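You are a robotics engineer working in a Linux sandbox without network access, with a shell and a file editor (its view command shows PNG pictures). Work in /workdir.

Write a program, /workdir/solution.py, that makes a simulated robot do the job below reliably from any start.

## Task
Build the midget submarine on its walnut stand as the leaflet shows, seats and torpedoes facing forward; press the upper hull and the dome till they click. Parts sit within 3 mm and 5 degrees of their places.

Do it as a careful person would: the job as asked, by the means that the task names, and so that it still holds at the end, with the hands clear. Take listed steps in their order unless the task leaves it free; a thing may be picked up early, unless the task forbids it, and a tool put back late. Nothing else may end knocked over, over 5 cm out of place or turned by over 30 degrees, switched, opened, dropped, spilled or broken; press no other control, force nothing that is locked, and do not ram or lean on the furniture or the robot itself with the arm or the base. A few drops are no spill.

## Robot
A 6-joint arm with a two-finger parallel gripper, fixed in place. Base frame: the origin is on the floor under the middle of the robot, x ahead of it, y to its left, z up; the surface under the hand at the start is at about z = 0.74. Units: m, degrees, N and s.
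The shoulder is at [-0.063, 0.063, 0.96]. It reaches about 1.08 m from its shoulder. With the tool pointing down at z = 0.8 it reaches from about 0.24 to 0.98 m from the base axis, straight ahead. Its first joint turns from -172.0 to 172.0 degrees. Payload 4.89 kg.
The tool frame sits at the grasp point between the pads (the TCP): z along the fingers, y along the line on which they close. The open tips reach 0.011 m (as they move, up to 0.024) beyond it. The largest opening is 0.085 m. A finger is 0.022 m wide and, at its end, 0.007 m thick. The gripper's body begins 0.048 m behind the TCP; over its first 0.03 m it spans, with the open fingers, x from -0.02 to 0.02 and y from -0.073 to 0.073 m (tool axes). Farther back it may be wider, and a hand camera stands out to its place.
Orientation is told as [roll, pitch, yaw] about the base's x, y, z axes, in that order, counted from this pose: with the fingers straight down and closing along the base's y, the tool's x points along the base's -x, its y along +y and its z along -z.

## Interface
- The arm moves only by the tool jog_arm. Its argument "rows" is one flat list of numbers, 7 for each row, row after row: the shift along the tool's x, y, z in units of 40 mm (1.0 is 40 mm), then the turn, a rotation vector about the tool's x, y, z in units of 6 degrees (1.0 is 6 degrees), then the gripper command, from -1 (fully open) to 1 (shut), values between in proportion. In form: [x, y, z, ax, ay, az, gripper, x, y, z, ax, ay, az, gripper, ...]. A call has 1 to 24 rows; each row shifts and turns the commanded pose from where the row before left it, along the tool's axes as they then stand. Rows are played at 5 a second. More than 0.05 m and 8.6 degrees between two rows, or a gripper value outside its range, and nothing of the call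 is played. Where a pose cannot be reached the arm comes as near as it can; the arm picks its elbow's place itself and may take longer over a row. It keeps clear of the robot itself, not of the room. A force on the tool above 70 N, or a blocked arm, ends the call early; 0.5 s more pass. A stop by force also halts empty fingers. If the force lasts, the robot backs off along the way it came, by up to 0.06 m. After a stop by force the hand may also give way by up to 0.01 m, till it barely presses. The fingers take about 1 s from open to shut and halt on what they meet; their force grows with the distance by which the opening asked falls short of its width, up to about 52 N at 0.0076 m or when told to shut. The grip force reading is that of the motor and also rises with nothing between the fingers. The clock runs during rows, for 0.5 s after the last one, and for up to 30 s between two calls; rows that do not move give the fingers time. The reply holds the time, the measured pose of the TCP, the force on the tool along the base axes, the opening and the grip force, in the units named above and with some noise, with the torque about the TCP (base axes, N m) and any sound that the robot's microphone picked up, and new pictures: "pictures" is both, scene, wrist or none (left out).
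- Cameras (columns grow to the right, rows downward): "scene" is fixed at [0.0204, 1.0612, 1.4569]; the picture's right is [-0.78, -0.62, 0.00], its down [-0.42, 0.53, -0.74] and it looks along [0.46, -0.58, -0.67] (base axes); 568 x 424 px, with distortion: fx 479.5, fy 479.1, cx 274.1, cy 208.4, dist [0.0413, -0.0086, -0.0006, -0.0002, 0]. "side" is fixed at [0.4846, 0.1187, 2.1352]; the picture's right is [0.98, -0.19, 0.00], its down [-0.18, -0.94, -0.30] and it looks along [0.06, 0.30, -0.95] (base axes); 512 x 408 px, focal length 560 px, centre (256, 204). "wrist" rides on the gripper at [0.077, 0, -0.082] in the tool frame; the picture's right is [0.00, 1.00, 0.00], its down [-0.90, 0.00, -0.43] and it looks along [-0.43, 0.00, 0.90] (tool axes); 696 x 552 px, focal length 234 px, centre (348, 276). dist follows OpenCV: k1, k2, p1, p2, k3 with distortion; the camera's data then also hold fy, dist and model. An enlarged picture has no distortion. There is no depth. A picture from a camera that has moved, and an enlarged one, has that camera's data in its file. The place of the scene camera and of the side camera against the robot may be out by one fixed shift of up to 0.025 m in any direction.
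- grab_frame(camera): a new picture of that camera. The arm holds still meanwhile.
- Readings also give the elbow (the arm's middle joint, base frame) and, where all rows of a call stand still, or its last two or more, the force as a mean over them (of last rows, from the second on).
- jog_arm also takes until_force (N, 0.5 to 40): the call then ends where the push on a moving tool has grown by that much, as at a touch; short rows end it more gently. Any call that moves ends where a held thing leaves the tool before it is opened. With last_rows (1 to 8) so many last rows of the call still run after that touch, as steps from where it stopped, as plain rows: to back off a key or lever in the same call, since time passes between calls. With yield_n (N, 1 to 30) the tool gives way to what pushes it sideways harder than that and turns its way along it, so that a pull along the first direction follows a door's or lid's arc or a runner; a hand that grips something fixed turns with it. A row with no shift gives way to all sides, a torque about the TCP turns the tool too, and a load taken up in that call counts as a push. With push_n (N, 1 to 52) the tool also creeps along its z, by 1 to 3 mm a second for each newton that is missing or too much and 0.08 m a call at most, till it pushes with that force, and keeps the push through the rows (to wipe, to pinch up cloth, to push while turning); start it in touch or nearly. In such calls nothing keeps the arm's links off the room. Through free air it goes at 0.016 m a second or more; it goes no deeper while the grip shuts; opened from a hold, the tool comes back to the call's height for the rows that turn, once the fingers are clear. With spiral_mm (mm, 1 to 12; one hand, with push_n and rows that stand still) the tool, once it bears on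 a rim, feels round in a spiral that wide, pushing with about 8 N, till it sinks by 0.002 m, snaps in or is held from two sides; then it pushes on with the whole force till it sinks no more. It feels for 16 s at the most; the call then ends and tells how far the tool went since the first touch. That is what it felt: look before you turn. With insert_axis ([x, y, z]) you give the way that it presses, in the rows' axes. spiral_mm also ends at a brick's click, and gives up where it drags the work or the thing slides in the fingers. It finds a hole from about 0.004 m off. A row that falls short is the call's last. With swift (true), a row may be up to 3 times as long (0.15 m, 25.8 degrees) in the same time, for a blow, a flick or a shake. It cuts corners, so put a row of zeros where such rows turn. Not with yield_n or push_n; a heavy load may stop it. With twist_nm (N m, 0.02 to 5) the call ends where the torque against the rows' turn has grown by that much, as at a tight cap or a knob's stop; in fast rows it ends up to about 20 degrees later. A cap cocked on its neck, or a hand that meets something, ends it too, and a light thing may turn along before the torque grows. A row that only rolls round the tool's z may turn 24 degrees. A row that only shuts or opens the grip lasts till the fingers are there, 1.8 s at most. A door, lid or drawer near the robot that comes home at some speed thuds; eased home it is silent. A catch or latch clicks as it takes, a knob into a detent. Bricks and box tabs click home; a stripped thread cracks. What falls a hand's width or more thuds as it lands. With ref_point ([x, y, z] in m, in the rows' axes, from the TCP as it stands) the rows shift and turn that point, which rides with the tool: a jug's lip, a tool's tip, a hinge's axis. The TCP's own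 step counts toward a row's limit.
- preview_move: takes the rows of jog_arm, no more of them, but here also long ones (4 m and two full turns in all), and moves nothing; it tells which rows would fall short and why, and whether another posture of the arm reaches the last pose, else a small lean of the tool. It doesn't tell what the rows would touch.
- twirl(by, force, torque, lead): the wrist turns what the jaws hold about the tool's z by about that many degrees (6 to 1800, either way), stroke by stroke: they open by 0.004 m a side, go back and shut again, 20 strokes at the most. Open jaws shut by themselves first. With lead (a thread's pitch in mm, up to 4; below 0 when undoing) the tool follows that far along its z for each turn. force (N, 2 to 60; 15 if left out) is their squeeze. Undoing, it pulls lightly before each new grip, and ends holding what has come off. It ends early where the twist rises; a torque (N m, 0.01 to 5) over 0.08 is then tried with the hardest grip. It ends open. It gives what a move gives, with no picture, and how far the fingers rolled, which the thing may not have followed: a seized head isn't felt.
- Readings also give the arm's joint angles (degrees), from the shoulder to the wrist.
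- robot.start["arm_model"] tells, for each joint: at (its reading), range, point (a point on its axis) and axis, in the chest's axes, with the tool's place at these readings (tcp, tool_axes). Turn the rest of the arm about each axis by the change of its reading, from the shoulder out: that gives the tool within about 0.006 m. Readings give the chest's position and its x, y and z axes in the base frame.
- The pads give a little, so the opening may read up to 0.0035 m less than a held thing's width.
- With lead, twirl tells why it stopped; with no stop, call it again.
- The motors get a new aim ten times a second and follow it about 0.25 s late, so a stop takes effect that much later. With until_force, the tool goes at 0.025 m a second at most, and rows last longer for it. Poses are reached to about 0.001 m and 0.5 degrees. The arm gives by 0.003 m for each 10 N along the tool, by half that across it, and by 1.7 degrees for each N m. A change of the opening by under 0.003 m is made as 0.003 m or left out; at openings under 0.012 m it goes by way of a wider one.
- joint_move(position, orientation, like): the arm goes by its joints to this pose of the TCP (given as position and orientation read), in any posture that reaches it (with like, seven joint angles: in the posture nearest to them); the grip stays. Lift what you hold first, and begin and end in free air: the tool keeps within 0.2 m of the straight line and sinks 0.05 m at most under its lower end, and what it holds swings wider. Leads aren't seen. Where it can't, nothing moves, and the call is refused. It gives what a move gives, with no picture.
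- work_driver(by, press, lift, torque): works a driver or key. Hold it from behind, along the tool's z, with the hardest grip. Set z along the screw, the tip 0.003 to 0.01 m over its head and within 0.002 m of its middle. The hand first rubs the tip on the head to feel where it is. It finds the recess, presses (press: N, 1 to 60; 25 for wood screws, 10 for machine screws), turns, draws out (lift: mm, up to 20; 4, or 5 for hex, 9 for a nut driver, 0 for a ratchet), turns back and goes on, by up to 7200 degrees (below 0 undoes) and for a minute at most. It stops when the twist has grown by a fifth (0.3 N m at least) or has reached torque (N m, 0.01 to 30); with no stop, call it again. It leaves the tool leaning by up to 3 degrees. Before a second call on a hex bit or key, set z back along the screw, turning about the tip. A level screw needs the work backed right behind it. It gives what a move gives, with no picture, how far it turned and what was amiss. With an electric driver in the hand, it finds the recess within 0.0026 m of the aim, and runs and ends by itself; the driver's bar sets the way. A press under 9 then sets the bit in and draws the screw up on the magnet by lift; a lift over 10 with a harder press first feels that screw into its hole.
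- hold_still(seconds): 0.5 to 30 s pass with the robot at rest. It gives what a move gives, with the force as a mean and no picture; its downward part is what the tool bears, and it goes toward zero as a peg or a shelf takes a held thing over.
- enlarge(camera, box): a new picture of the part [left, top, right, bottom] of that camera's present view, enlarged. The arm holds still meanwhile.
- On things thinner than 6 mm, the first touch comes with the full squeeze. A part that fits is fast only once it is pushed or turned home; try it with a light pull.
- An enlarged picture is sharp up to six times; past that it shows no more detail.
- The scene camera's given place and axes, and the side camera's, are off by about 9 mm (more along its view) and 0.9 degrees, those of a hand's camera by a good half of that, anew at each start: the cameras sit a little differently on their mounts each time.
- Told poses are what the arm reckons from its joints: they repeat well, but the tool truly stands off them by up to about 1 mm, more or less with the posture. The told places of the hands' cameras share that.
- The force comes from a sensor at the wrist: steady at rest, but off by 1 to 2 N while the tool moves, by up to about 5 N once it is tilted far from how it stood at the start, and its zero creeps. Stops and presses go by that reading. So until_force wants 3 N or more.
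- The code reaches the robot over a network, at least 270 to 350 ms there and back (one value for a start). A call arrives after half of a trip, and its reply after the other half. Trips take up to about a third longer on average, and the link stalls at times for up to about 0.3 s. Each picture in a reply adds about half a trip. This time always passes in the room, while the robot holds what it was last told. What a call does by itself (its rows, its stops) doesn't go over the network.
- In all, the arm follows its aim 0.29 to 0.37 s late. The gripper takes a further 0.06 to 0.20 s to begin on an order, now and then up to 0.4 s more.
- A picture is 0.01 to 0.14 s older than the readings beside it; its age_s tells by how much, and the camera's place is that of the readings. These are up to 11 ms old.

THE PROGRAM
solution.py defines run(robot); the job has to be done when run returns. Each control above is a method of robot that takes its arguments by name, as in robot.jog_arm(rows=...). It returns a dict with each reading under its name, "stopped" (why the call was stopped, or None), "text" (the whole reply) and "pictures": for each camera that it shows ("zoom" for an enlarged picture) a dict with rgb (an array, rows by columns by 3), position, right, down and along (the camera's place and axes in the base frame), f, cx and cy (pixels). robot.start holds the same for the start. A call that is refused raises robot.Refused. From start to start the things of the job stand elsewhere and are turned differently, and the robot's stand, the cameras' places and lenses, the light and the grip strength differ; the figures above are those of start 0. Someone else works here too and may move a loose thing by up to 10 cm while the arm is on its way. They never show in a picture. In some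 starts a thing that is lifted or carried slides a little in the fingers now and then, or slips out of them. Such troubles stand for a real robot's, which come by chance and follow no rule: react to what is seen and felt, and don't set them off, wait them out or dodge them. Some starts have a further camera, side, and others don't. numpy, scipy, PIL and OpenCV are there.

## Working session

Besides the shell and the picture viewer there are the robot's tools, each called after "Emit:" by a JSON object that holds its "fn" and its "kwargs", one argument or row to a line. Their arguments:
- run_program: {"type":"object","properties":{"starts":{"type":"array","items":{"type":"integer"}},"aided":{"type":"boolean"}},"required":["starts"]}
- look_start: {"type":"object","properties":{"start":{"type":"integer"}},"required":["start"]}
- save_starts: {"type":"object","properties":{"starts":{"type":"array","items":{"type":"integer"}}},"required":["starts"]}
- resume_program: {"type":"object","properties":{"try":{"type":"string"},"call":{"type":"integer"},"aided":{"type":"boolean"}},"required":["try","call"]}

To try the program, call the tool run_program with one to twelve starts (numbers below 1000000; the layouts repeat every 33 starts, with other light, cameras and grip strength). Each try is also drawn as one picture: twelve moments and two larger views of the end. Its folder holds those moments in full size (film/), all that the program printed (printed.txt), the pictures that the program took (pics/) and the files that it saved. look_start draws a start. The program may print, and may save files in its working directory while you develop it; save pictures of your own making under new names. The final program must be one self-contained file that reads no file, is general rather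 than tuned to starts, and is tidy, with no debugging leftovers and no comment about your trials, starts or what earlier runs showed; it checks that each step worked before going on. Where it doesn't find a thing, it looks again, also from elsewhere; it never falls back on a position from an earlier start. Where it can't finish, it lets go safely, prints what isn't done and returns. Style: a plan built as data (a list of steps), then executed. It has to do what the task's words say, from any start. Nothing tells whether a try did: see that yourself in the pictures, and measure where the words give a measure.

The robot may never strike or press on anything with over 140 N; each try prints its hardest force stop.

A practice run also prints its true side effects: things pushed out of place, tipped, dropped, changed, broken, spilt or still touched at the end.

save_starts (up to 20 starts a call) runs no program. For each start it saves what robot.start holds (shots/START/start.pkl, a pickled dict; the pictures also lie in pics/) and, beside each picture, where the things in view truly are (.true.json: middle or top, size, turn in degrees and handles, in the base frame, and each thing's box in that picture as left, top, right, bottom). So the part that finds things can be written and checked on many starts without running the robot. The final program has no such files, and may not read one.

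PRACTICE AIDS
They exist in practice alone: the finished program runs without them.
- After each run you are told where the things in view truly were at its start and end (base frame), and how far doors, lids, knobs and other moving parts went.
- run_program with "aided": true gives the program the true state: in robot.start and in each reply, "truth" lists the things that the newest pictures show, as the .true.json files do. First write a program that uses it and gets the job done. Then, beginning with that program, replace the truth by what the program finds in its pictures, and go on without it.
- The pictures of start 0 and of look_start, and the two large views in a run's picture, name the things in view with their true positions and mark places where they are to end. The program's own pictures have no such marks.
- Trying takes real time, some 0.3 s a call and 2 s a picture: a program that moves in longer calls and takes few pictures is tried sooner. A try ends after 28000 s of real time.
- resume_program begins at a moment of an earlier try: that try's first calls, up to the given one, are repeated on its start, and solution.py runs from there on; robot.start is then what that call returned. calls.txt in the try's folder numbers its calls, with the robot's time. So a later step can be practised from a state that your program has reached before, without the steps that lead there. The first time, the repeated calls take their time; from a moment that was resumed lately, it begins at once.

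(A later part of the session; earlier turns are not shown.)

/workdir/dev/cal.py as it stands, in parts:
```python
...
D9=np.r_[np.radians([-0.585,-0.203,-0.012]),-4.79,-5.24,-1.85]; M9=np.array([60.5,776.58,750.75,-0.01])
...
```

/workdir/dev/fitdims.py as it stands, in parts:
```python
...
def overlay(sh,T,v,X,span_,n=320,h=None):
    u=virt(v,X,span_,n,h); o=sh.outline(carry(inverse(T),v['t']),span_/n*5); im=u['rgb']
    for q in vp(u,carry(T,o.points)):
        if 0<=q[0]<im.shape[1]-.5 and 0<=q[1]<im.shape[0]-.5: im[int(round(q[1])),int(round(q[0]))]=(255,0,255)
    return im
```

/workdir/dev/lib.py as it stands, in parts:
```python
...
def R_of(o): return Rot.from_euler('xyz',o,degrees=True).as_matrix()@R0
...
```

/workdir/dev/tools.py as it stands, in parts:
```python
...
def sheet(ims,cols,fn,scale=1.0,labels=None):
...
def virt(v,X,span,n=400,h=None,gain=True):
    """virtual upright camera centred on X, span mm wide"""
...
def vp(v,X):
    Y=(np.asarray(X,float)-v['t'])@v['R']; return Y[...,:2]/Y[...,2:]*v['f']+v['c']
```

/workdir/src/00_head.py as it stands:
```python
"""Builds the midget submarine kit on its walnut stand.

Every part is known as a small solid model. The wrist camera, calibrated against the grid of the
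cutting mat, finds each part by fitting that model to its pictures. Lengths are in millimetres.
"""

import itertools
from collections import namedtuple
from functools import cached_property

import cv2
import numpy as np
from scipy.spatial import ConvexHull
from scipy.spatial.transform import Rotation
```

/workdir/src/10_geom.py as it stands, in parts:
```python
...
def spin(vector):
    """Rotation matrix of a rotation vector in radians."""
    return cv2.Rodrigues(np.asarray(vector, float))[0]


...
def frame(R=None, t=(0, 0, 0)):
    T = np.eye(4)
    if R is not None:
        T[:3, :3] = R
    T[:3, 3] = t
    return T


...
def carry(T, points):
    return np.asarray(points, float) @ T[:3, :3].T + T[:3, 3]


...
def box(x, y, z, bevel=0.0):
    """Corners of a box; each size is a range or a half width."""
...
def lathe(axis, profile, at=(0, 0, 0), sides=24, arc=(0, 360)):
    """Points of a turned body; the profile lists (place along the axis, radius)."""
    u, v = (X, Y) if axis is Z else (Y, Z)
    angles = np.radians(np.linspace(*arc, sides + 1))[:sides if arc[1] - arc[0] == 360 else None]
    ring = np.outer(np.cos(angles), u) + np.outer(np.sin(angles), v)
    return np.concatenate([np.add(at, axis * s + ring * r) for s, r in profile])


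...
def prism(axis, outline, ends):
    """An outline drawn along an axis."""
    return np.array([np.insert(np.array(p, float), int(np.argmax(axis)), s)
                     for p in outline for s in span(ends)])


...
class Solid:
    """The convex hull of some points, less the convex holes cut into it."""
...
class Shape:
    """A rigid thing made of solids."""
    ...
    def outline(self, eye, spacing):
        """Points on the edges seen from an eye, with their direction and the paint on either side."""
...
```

View /tmp/a.png

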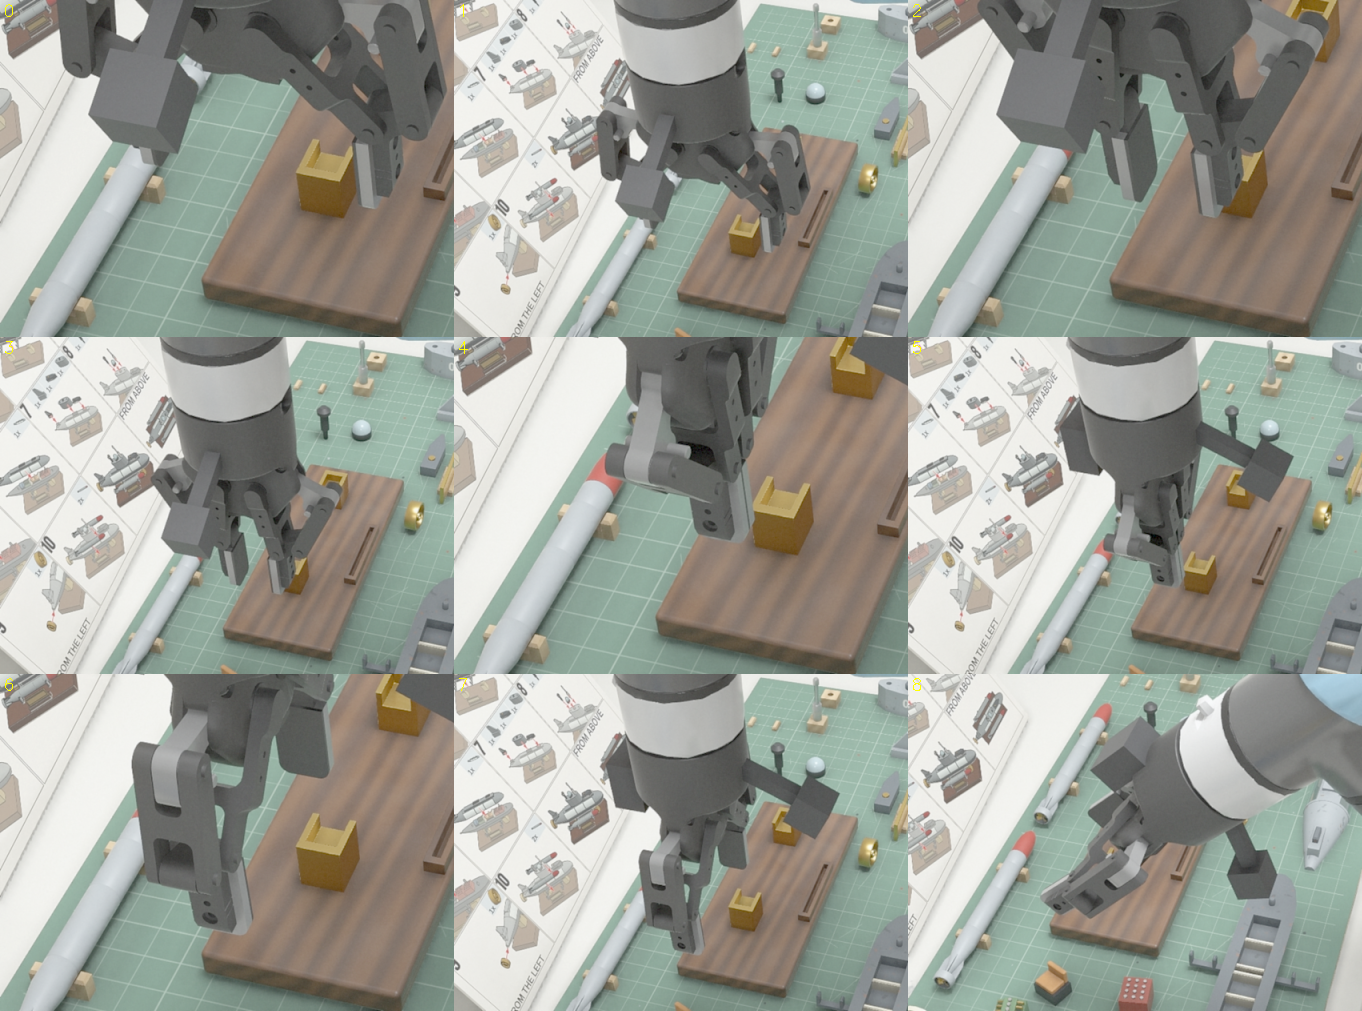

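```bash
cd /workdir; cat > /tmp/g.py <<'E'
import pickle,numpy as np
np.set_printoptions(suppress=True,precision=4)
for k in (0,17):
    s=pickle.load(open(f'/workdir/shots/{k}/start.pkl','rb'))
    print(s.keys())
    m=s['arm_model']; print(m if not isinstance(m,dict) else '\n'.join(f'{a}: {b}' for a,b in m.items()))
    print(s['chest position'],s['chest axes'],s['position'],s['orientation'])
    print({a:b for a,b in s['pictures']['wrist'].items() if a!='rgb'})
    print({a:b for a,b in s['pictures']['scene'].items() if a!='rgb'})
P=[]
for k in range(33):
    s=pickle.load(open(f'/workdir/shots/{k}/start.pkl','rb')); P.append([*s['position'],*s['chest position'],s['pictures']['wrist']['f'],len(s['pictures'])])
print(np.min(P,0),np.max(P,0))
E
python /tmp/g.py; ls /tmp/lay*.png
```

```text
dict_keys(['stopped', 'text', 'time_s', 'position', 'orientation', 'wrist_force', 'moment', 'opening', 'finger_force', 'joint angles', 'elbow', 'chest position', 'chest axes', 'pictures', 'arm_model'])
at: [62.69, 15.92, 0.0, 82.61, 98.52, 89.98, 62.7]
range: [[-170.0, 170.0], [-95.0, 112.0], [0.0, 0.0], [2.0, 164.0], [-66.0, 273.0], [-170.0, 170.0], [-175.0, 175.0]]
point: [[0.06, 0.0, 0.0], [-0.0626, 0.0633, 0.0], [-0.0626, 0.0633, 0.0], [0.1073, 0.1068, 0.4087], [0.2851, 0.4512, 0.3506], [0.1723, 0.5095, 0.3506], [0.2181, 0.5984, 0.2506]]
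axis: [[0.0, 0.0, 1.0], [-0.8885, 0.4588, 0.0], [0.0, 0.0, 0.0], [-0.8885, 0.4588, 0.0], [0.8885, -0.4588, 0.0], [-0.4588, -0.8885, 0.0001], [-0.0004, 0.0001, -1.0]]
slides: [False, False, False, False, False, False, False]
tcp: [0.2181, 0.5984, 0.1085]
tool_axes: [[-1.0, 0.0001, 0.0004], [0.0001, 1.0, 0.0001], [-0.0004, 0.0001, -1.0]]
[0.0, 0.0001, 0.9599] [[1.0, 0.0, 0.0], [0.0, 1.0, 0.0], [0.0, 0.0, 1.0]] [0.2182, 0.5984, 1.0685] [0.0, 0.0, 0.0]
{'position': array([0.1408, 0.5988, 1.151 ]), 'right': array([-0.0005,  1.    , -0.0007]), 'down': array([0.903 , 0.0007, 0.4297]), 'along': array([ 0.4297, -0.0005, -0.903 ]), 'f': 234.1, 'cx': 348.0, 'cy': 276.0, 'age_s': 0.046}
{'position': array([0.0204, 1.0612, 1.4569]), 'right': array([-0.7825, -0.6226,  0.    ]), 'down': array([-0.4185,  0.526 , -0.7404]), 'along': array([ 0.461 , -0.5794, -0.6721]), 'f': 479.5, 'cx': 274.1, 'cy': 208.4, 'fy': 479.1, 'dist': array([ 0.0413, -0.0086, -0.0006, -0.0002,  0.    ]), 'model': 'radial', 'age_s': 0.064}
dict_keys(['stopped', 'text', 'time_s', 'position', 'orientation', 'wrist_force', 'moment', 'opening', 'finger_force', 'joint angles', 'elbow', 'chest position', 'chest axes', 'pictures', 'arm_model'])
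at: [82.36, 14.49, 0.0, 85.31, 99.8, 90.0, 82.35]
range: [[-170.0, 170.0], [-95.0, 112.0], [0.0, 0.0], [2.0, 164.0], [-66.0, 273.0], [-170.0, 170.0], [-175.0, 175.0]]
point: [[0.06, 0.0, 0.0], [-0.0768, 0.0184, 0.0], [-0.0768, 0.0184, 0.0], [0.0672, 0.1063, 0.4115], [0.1186, 0.4892, 0.3448], [-0.0073, 0.5061, 0.3448], [0.006, 0.6052, 0.2448]]
axis: [[0.0, 0.0, 1.0], [-0.9911, 0.133, 0.0], [0.0, 0.0, 0.0], [-0.9911, 0.133, 0.0], [0.9911, -0.133, 0.0], [-0.133, -0.9911, -0.0001], [0.0, 0.0001, -1.0]]
slides: [False, False, False, False, False, False, False]
tcp: [0.006, 0.6052, 0.1027]
tool_axes: [[-1.0, -0.0001, 0.0], [-0.0001, 1.0, 0.0001], [0.0, 0.0001, -1.0]]
[-0.0, -0.0, 0.9599] [[1.0, 0.0, 0.0], [0.0, 1.0, 0.0], [0.0, 0.0, 1.0]] [0.0061, 0.6053, 1.0627] [0.0, 0.0, 0.0]
{'position': array([-0.0715,  0.605 ,  1.1448]), 'right': array([0.0007, 1.    , 0.0018]), 'down': array([ 0.9028, -0.0014,  0.4301]), 'along': array([ 0.4301,  0.0013, -0.9028]), 'f': 234.1, 'cx': 348.0, 'cy': 276.0, 'age_s': 0.077}
{'position': array([-0.2079,  1.2356,  1.6436]), 'right': array([-0.7998, -0.6003,  0.    ]), 'down': array([-0.389 ,  0.5183, -0.7616]), 'along': array([ 0.4572, -0.6091, -0.648 ]), 'f': 574.1, 'cx': 274.1, 'cy': 208.4, 'fy': 573.7, 'dist': array([ 0.0413, -0.0086, -0.0006, -0.0002,  0.    ]), 'model': 'radial', 'age_s': 0.08}
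[ -0.0454   0.0899   0.9939  -0.0002  -0.0001   0.9598 234.1      3.    ] [  0.6287   0.6234   1.0971   0.0002   0.0002   0.9602 234.1      3.    ]
/tmp/lay0.png
/tmp/lay1.png
/tmp/lay2.png
```

```bash
cd /workdir; cat > /tmp/g.py <<'E'
import sys; sys.path.insert(0,'/workdir/dev')
from cal import *
np.set_printoptions(suppress=True,precision=3,linewidth=160)
for run in ('006_start9','007_start9'):
    L=pickle.load(open(f'/workdir/runs/{run}/log.pkl','rb'))
    A=[]
    for p in L:
        if p['tag'] in('grip','scene'): continue
        R=R_of(p['ori']); C=np.array([p['right'],p['down'],p['along']]).T
        A.append([*(R.T@(np.array(p['position'])-p['tcp'])*1000),*np.degrees(Rot.from_matrix(CAMR@R.T@C).as_rotvec())])
    A=np.array(A); print(len(A),np.median(A,0),A.std(0),1.48*np.median(np.abs(A-np.median(A,0)),0)); print(A[:6])
print({a:b for a,b in L[0].items() if a!='rgb'})
E
python /tmp/g.py
```

```text
116 [ 76.427   0.098 -82.193  -0.056   0.009  -0.037] [0.486 0.33  0.269 0.064 0.05  0.046] [0.343 0.287 0.322 0.073 0.055 0.047]
[[ 76.591  -0.337 -82.405  -0.121   0.093   0.022]
 [ 76.427  -0.691 -82.077  -0.136   0.097   0.02 ]
 [ 76.743  -0.548 -81.978  -0.128   0.079   0.022]
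 [ 76.243  -0.451 -82.342  -0.099   0.08    0.054]
 [ 76.58   -0.414 -81.852  -0.09    0.047   0.032]
 [ 76.507  -0.481 -82.213  -0.125   0.015   0.014]]
46 [ 76.898   0.221 -82.343  -0.051  -0.004  -0.055] [0.443 0.241 0.185 0.035 0.05  0.028] [0.656 0.189 0.181 0.016 0.053 0.02 ]
[[ 76.999   0.35  -82.569  -0.045  -0.007  -0.04 ]
 [ 77.706   0.351 -82.471  -0.049  -0.022  -0.059]
 [ 77.424   0.35  -82.17   -0.044  -0.023  -0.055]
 [ 77.283   0.208 -82.27   -0.051  -0.022  -0.07 ]
 [ 77.424   0.209 -82.271  -0.042  -0.03   -0.058]
 [ 77.14    0.491 -82.569  -0.054  -0.041  -0.051]]
{'position': array([0.288, 0.661, 0.944]), 'right': array([-0.709,  0.706,  0.001]), 'down': array([0.636, 0.638, 0.433]), 'along': array([ 0.305,  0.308, -0.901]), 'f': 1057.8, 'cx': 343.5, 'cy': 782.2, 'age_s': 0.024, 'tag': 'lotop', 'tcp': [0.3425, 0.7154, 0.8617], 'ori': [0.1, -0.2, 45.1], 'box': [272, 103, 426, 225]}
```

View /tmp/lay0.png

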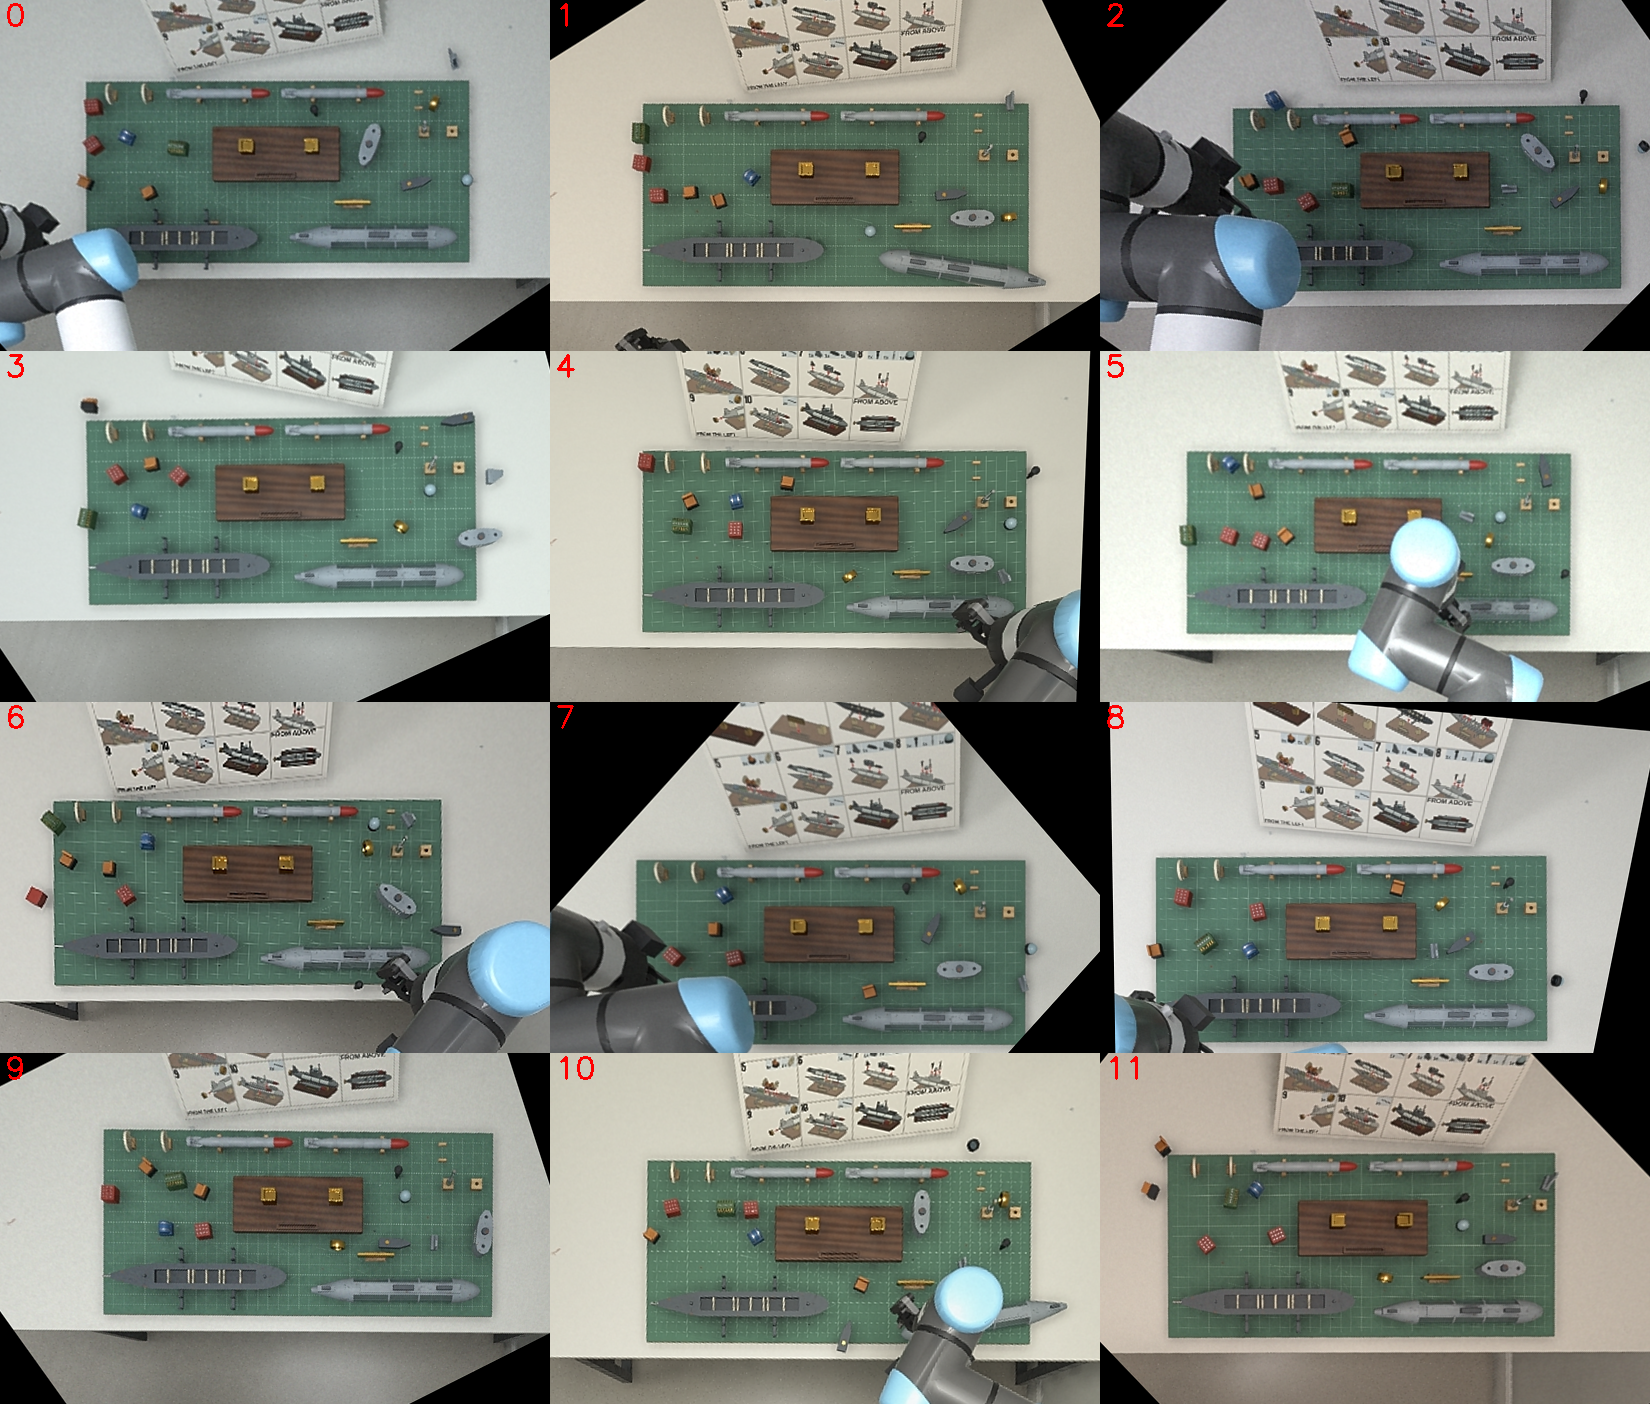

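```bash
cd /workdir
cat > dev/m4.py <<'E'
from fitdims import *
from cal import *
L=pickle.load(open('/workdir/runs/007_start9/log.pkl','rb'))
def tv(p,d=None):
    R=R_of(p['ori']); C=np.array([p['right'],p['down'],p['along']]).T
    if d is not None:
        C=CAMR.T; t=np.array([76.9,0,-82.2])+C@d[3:]; C=C@spin(d[:3])
    else:
        t=R.T@(np.array(p['position'])-p['tcp'])*1000; C=R.T@C
    return dict(rgb=(255*(p['rgb']/255.)**.6).astype('u1'),R=C,t=t,f=p['f'],c=np.array([p['cx']-.5,p['cy']-.5]),w=p['open']*1000)
G=[tv(p) for p in L if p['tag']=='grip']; F=[tv(p,D9) for p in L if p['tag']=='fingers']
TO=[R_of(p['ori']) for p in L if p['tag']=='grip']
def disc(c,r,n=8): return [(c[0]+r*np.cos(a),c[1]+r*np.sin(a)) for a in np.arange(n)*2*np.pi/n]
def grip(w):
    y=w/2; tip=-33+np.sqrt(57.5**2-(y-5.7)**2); a=np.arctan2(37,44)-np.arcsin((y-5.7)/57.5)
    kn=(30.6+32.1*np.cos(a-.191),-83.5+32.1*np.sin(a-.191)); S=[]
    for s in(1,-1):
        m=lambda o,h:prism(X,[(s*a,b) for a,b in o],h)
        S+=[m([(y,tip),(y+7.5,tip),(y,tip-37.5),(y+7.5,tip-37.5)],11),
            m([(y+7.5,tip-18),(y+13,tip-20)]+disc((y+7.5,tip-44.5),5)+disc((y+25.5,tip-51),5),7.5),
            m(disc((y+25.5,tip-51),5)+disc(kn,5),13.5),m(disc((y+7.5,tip-44.5),5)+disc((13.2,-77.5),6),17.5)]
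    S+=[lathe(Z,[(-190,37.5),(-105,37.5)]),np.r_[lathe(Z,[(-105,37.5)]),box(19,(-30,30),(-66,-66))]]
    S+=[carry(frame(CAMR.T,(77,0,-82)),box(15,15,(-30,0))),box((-62,-37),20,(-165,-120)),prism(Y,[(30,-125),(30,-135),(85,-95),(85,-105)],5)]
    return Shape([Solid(s,'black') for s in S])
if __name__=='__main__':
    off=np.array(eval(sys.argv[1]),float)
    ims=[]
    for i in (0,1,3,6,7,8,9,13,17):
        v=dict(G[i]); v['t']=v['t']+TO[i].T@off
        ims.append(overlay(grip(v['w']),np.eye(4),v,(0,0,-80 if i%2 else -30),250 if i%2 else 150,500,500))
    sheet(ims,3,'/tmp/a.png')
    ims=[]
    for v in F[:3]:
        im=v['rgb'].copy()
        for q in vp(v,grip(v['w']).outline(v['t'],.7).points):
            if 0<=q[0]<695 and 0<=q[1]<551: im[int(round(q[1])),int(round(q[0]))]=(255,0,255)
        ims.append(im)
    sheet(ims,3,'/tmp/b.png',.8)
E
cd dev; python m4.py "(0,0,0)"
```

```text
(no output)
```

View /tmp/a.png

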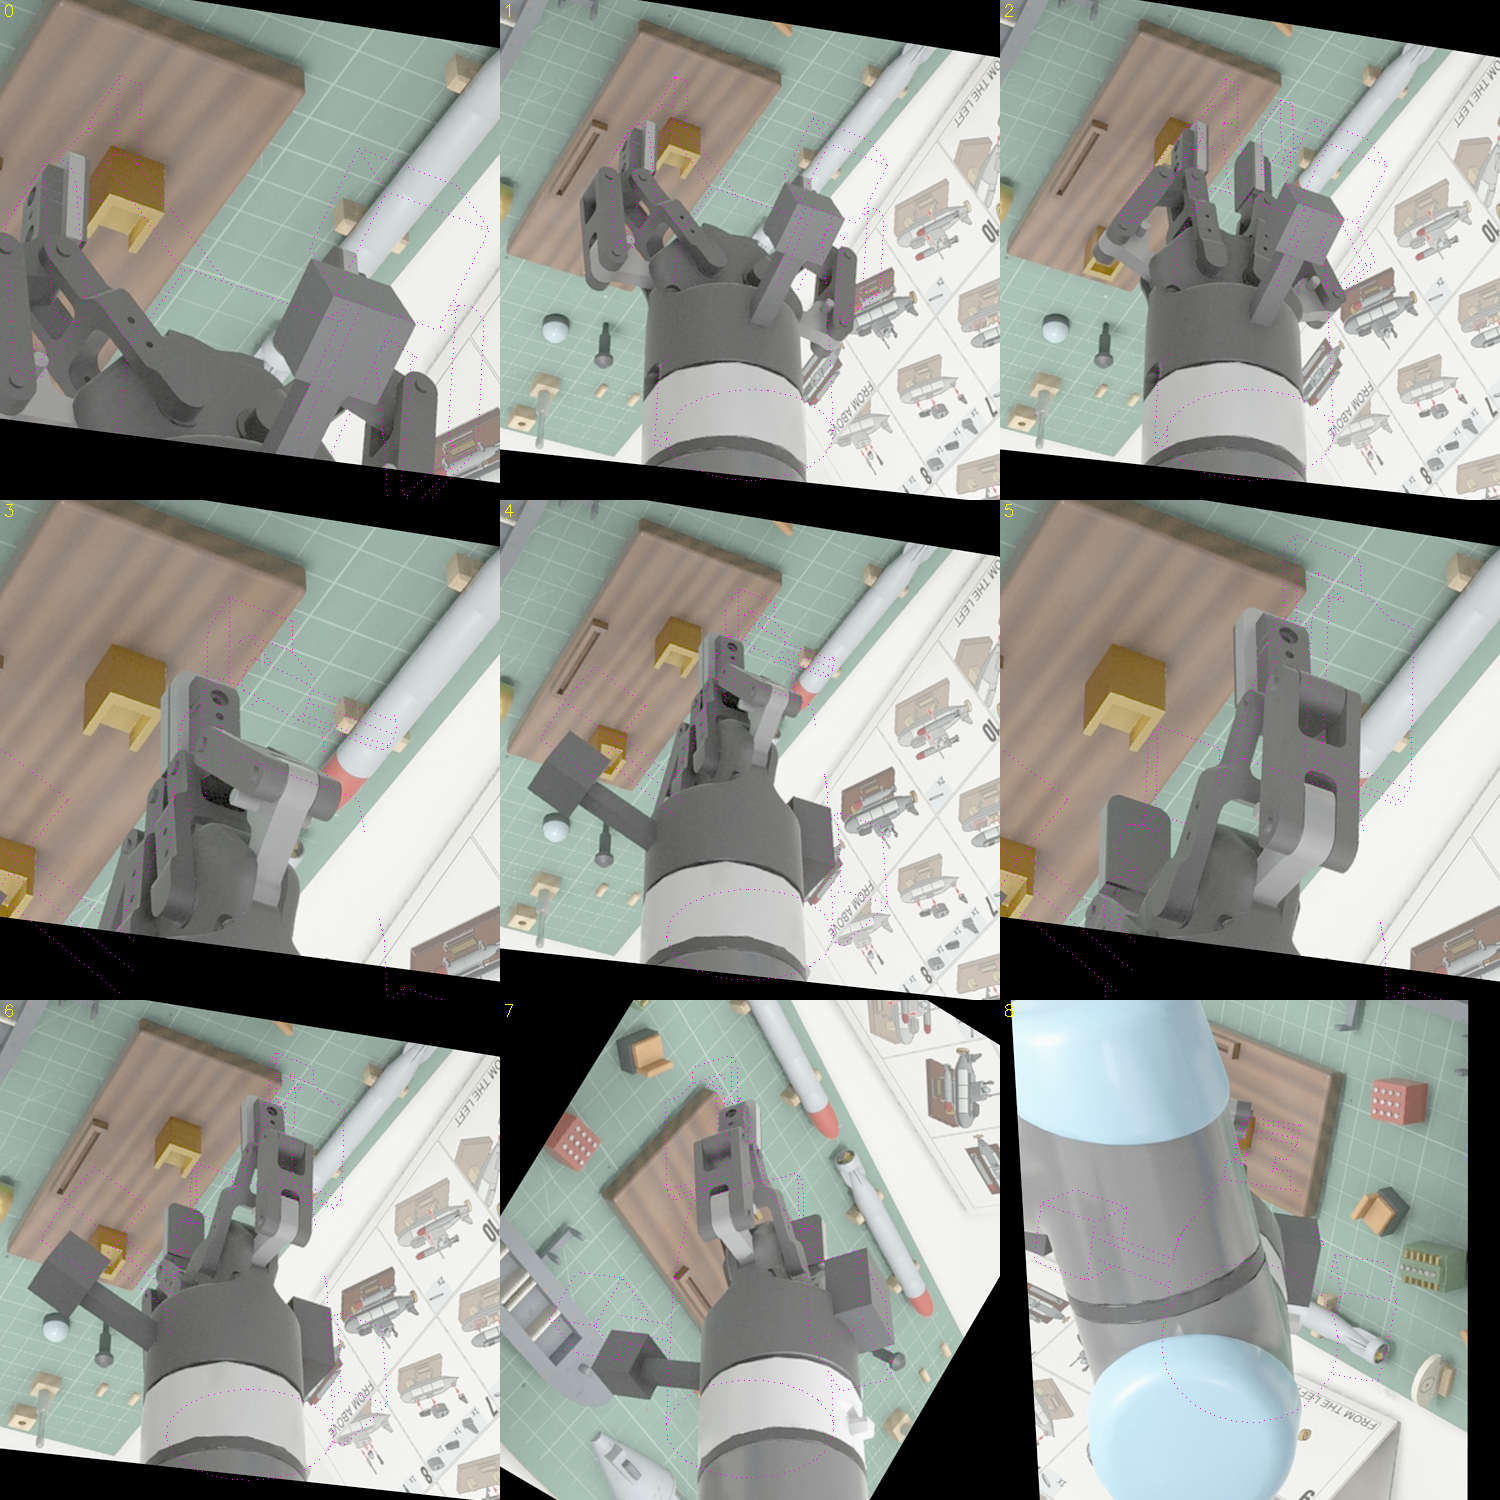

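View /tmp/b.png

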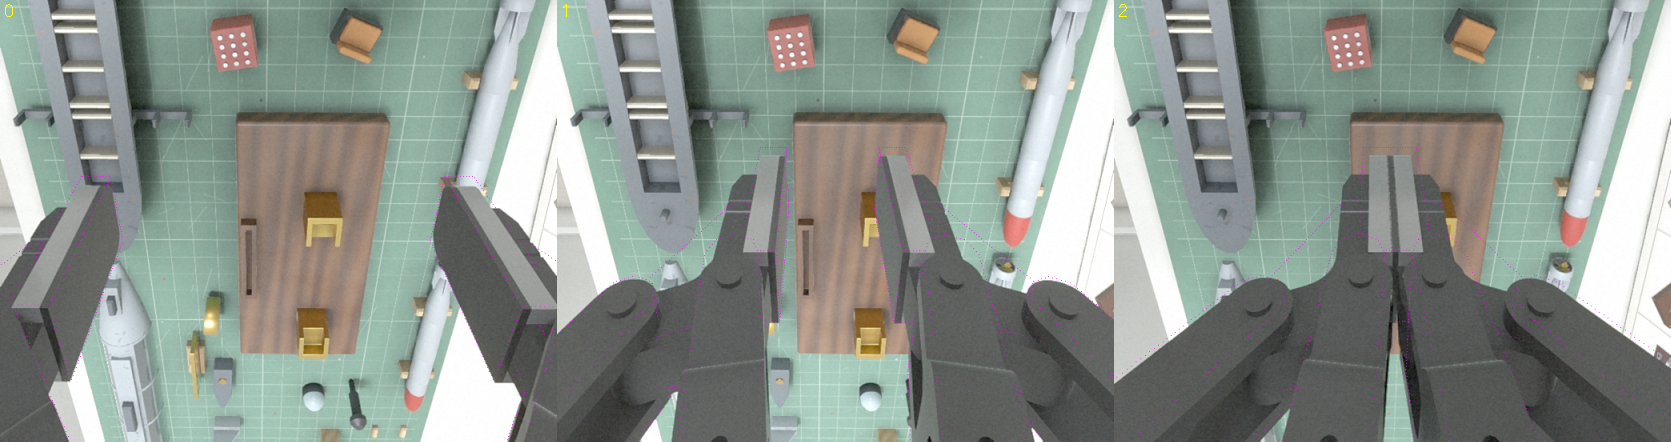

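```bash
cd /workdir/dev; cat > /tmp/g.py <<'E'
import sys; sys.path.insert(0,'/workdir/dev')
from m4 import *
v=G[0]; u=virt(v,(0,0,-30),150,500,500)
off=TO[0]@(u['R']@np.array([55*.3,-72*.3,0]))
ims=[]
for i in (0,1,7,13):
    v=dict(G[i]); v['t']=v['t']+TO[i].T@off
    u=virt(v,(0,0,-80 if i%2 else -30),250 if i%2 else 150,750,750,gain=False); im=u['rgb']
    for q in vp(u,grip(v['w']).outline(v['t'],1.).points): cv2.circle(im,(int(round(q[0])),int(round(q[1]))),1,(255,0,255),-1)
    ims.append(im)
sheet(ims,2,'/tmp/a.png')
E
python /tmp/g.py
```

```text
(no output)
```

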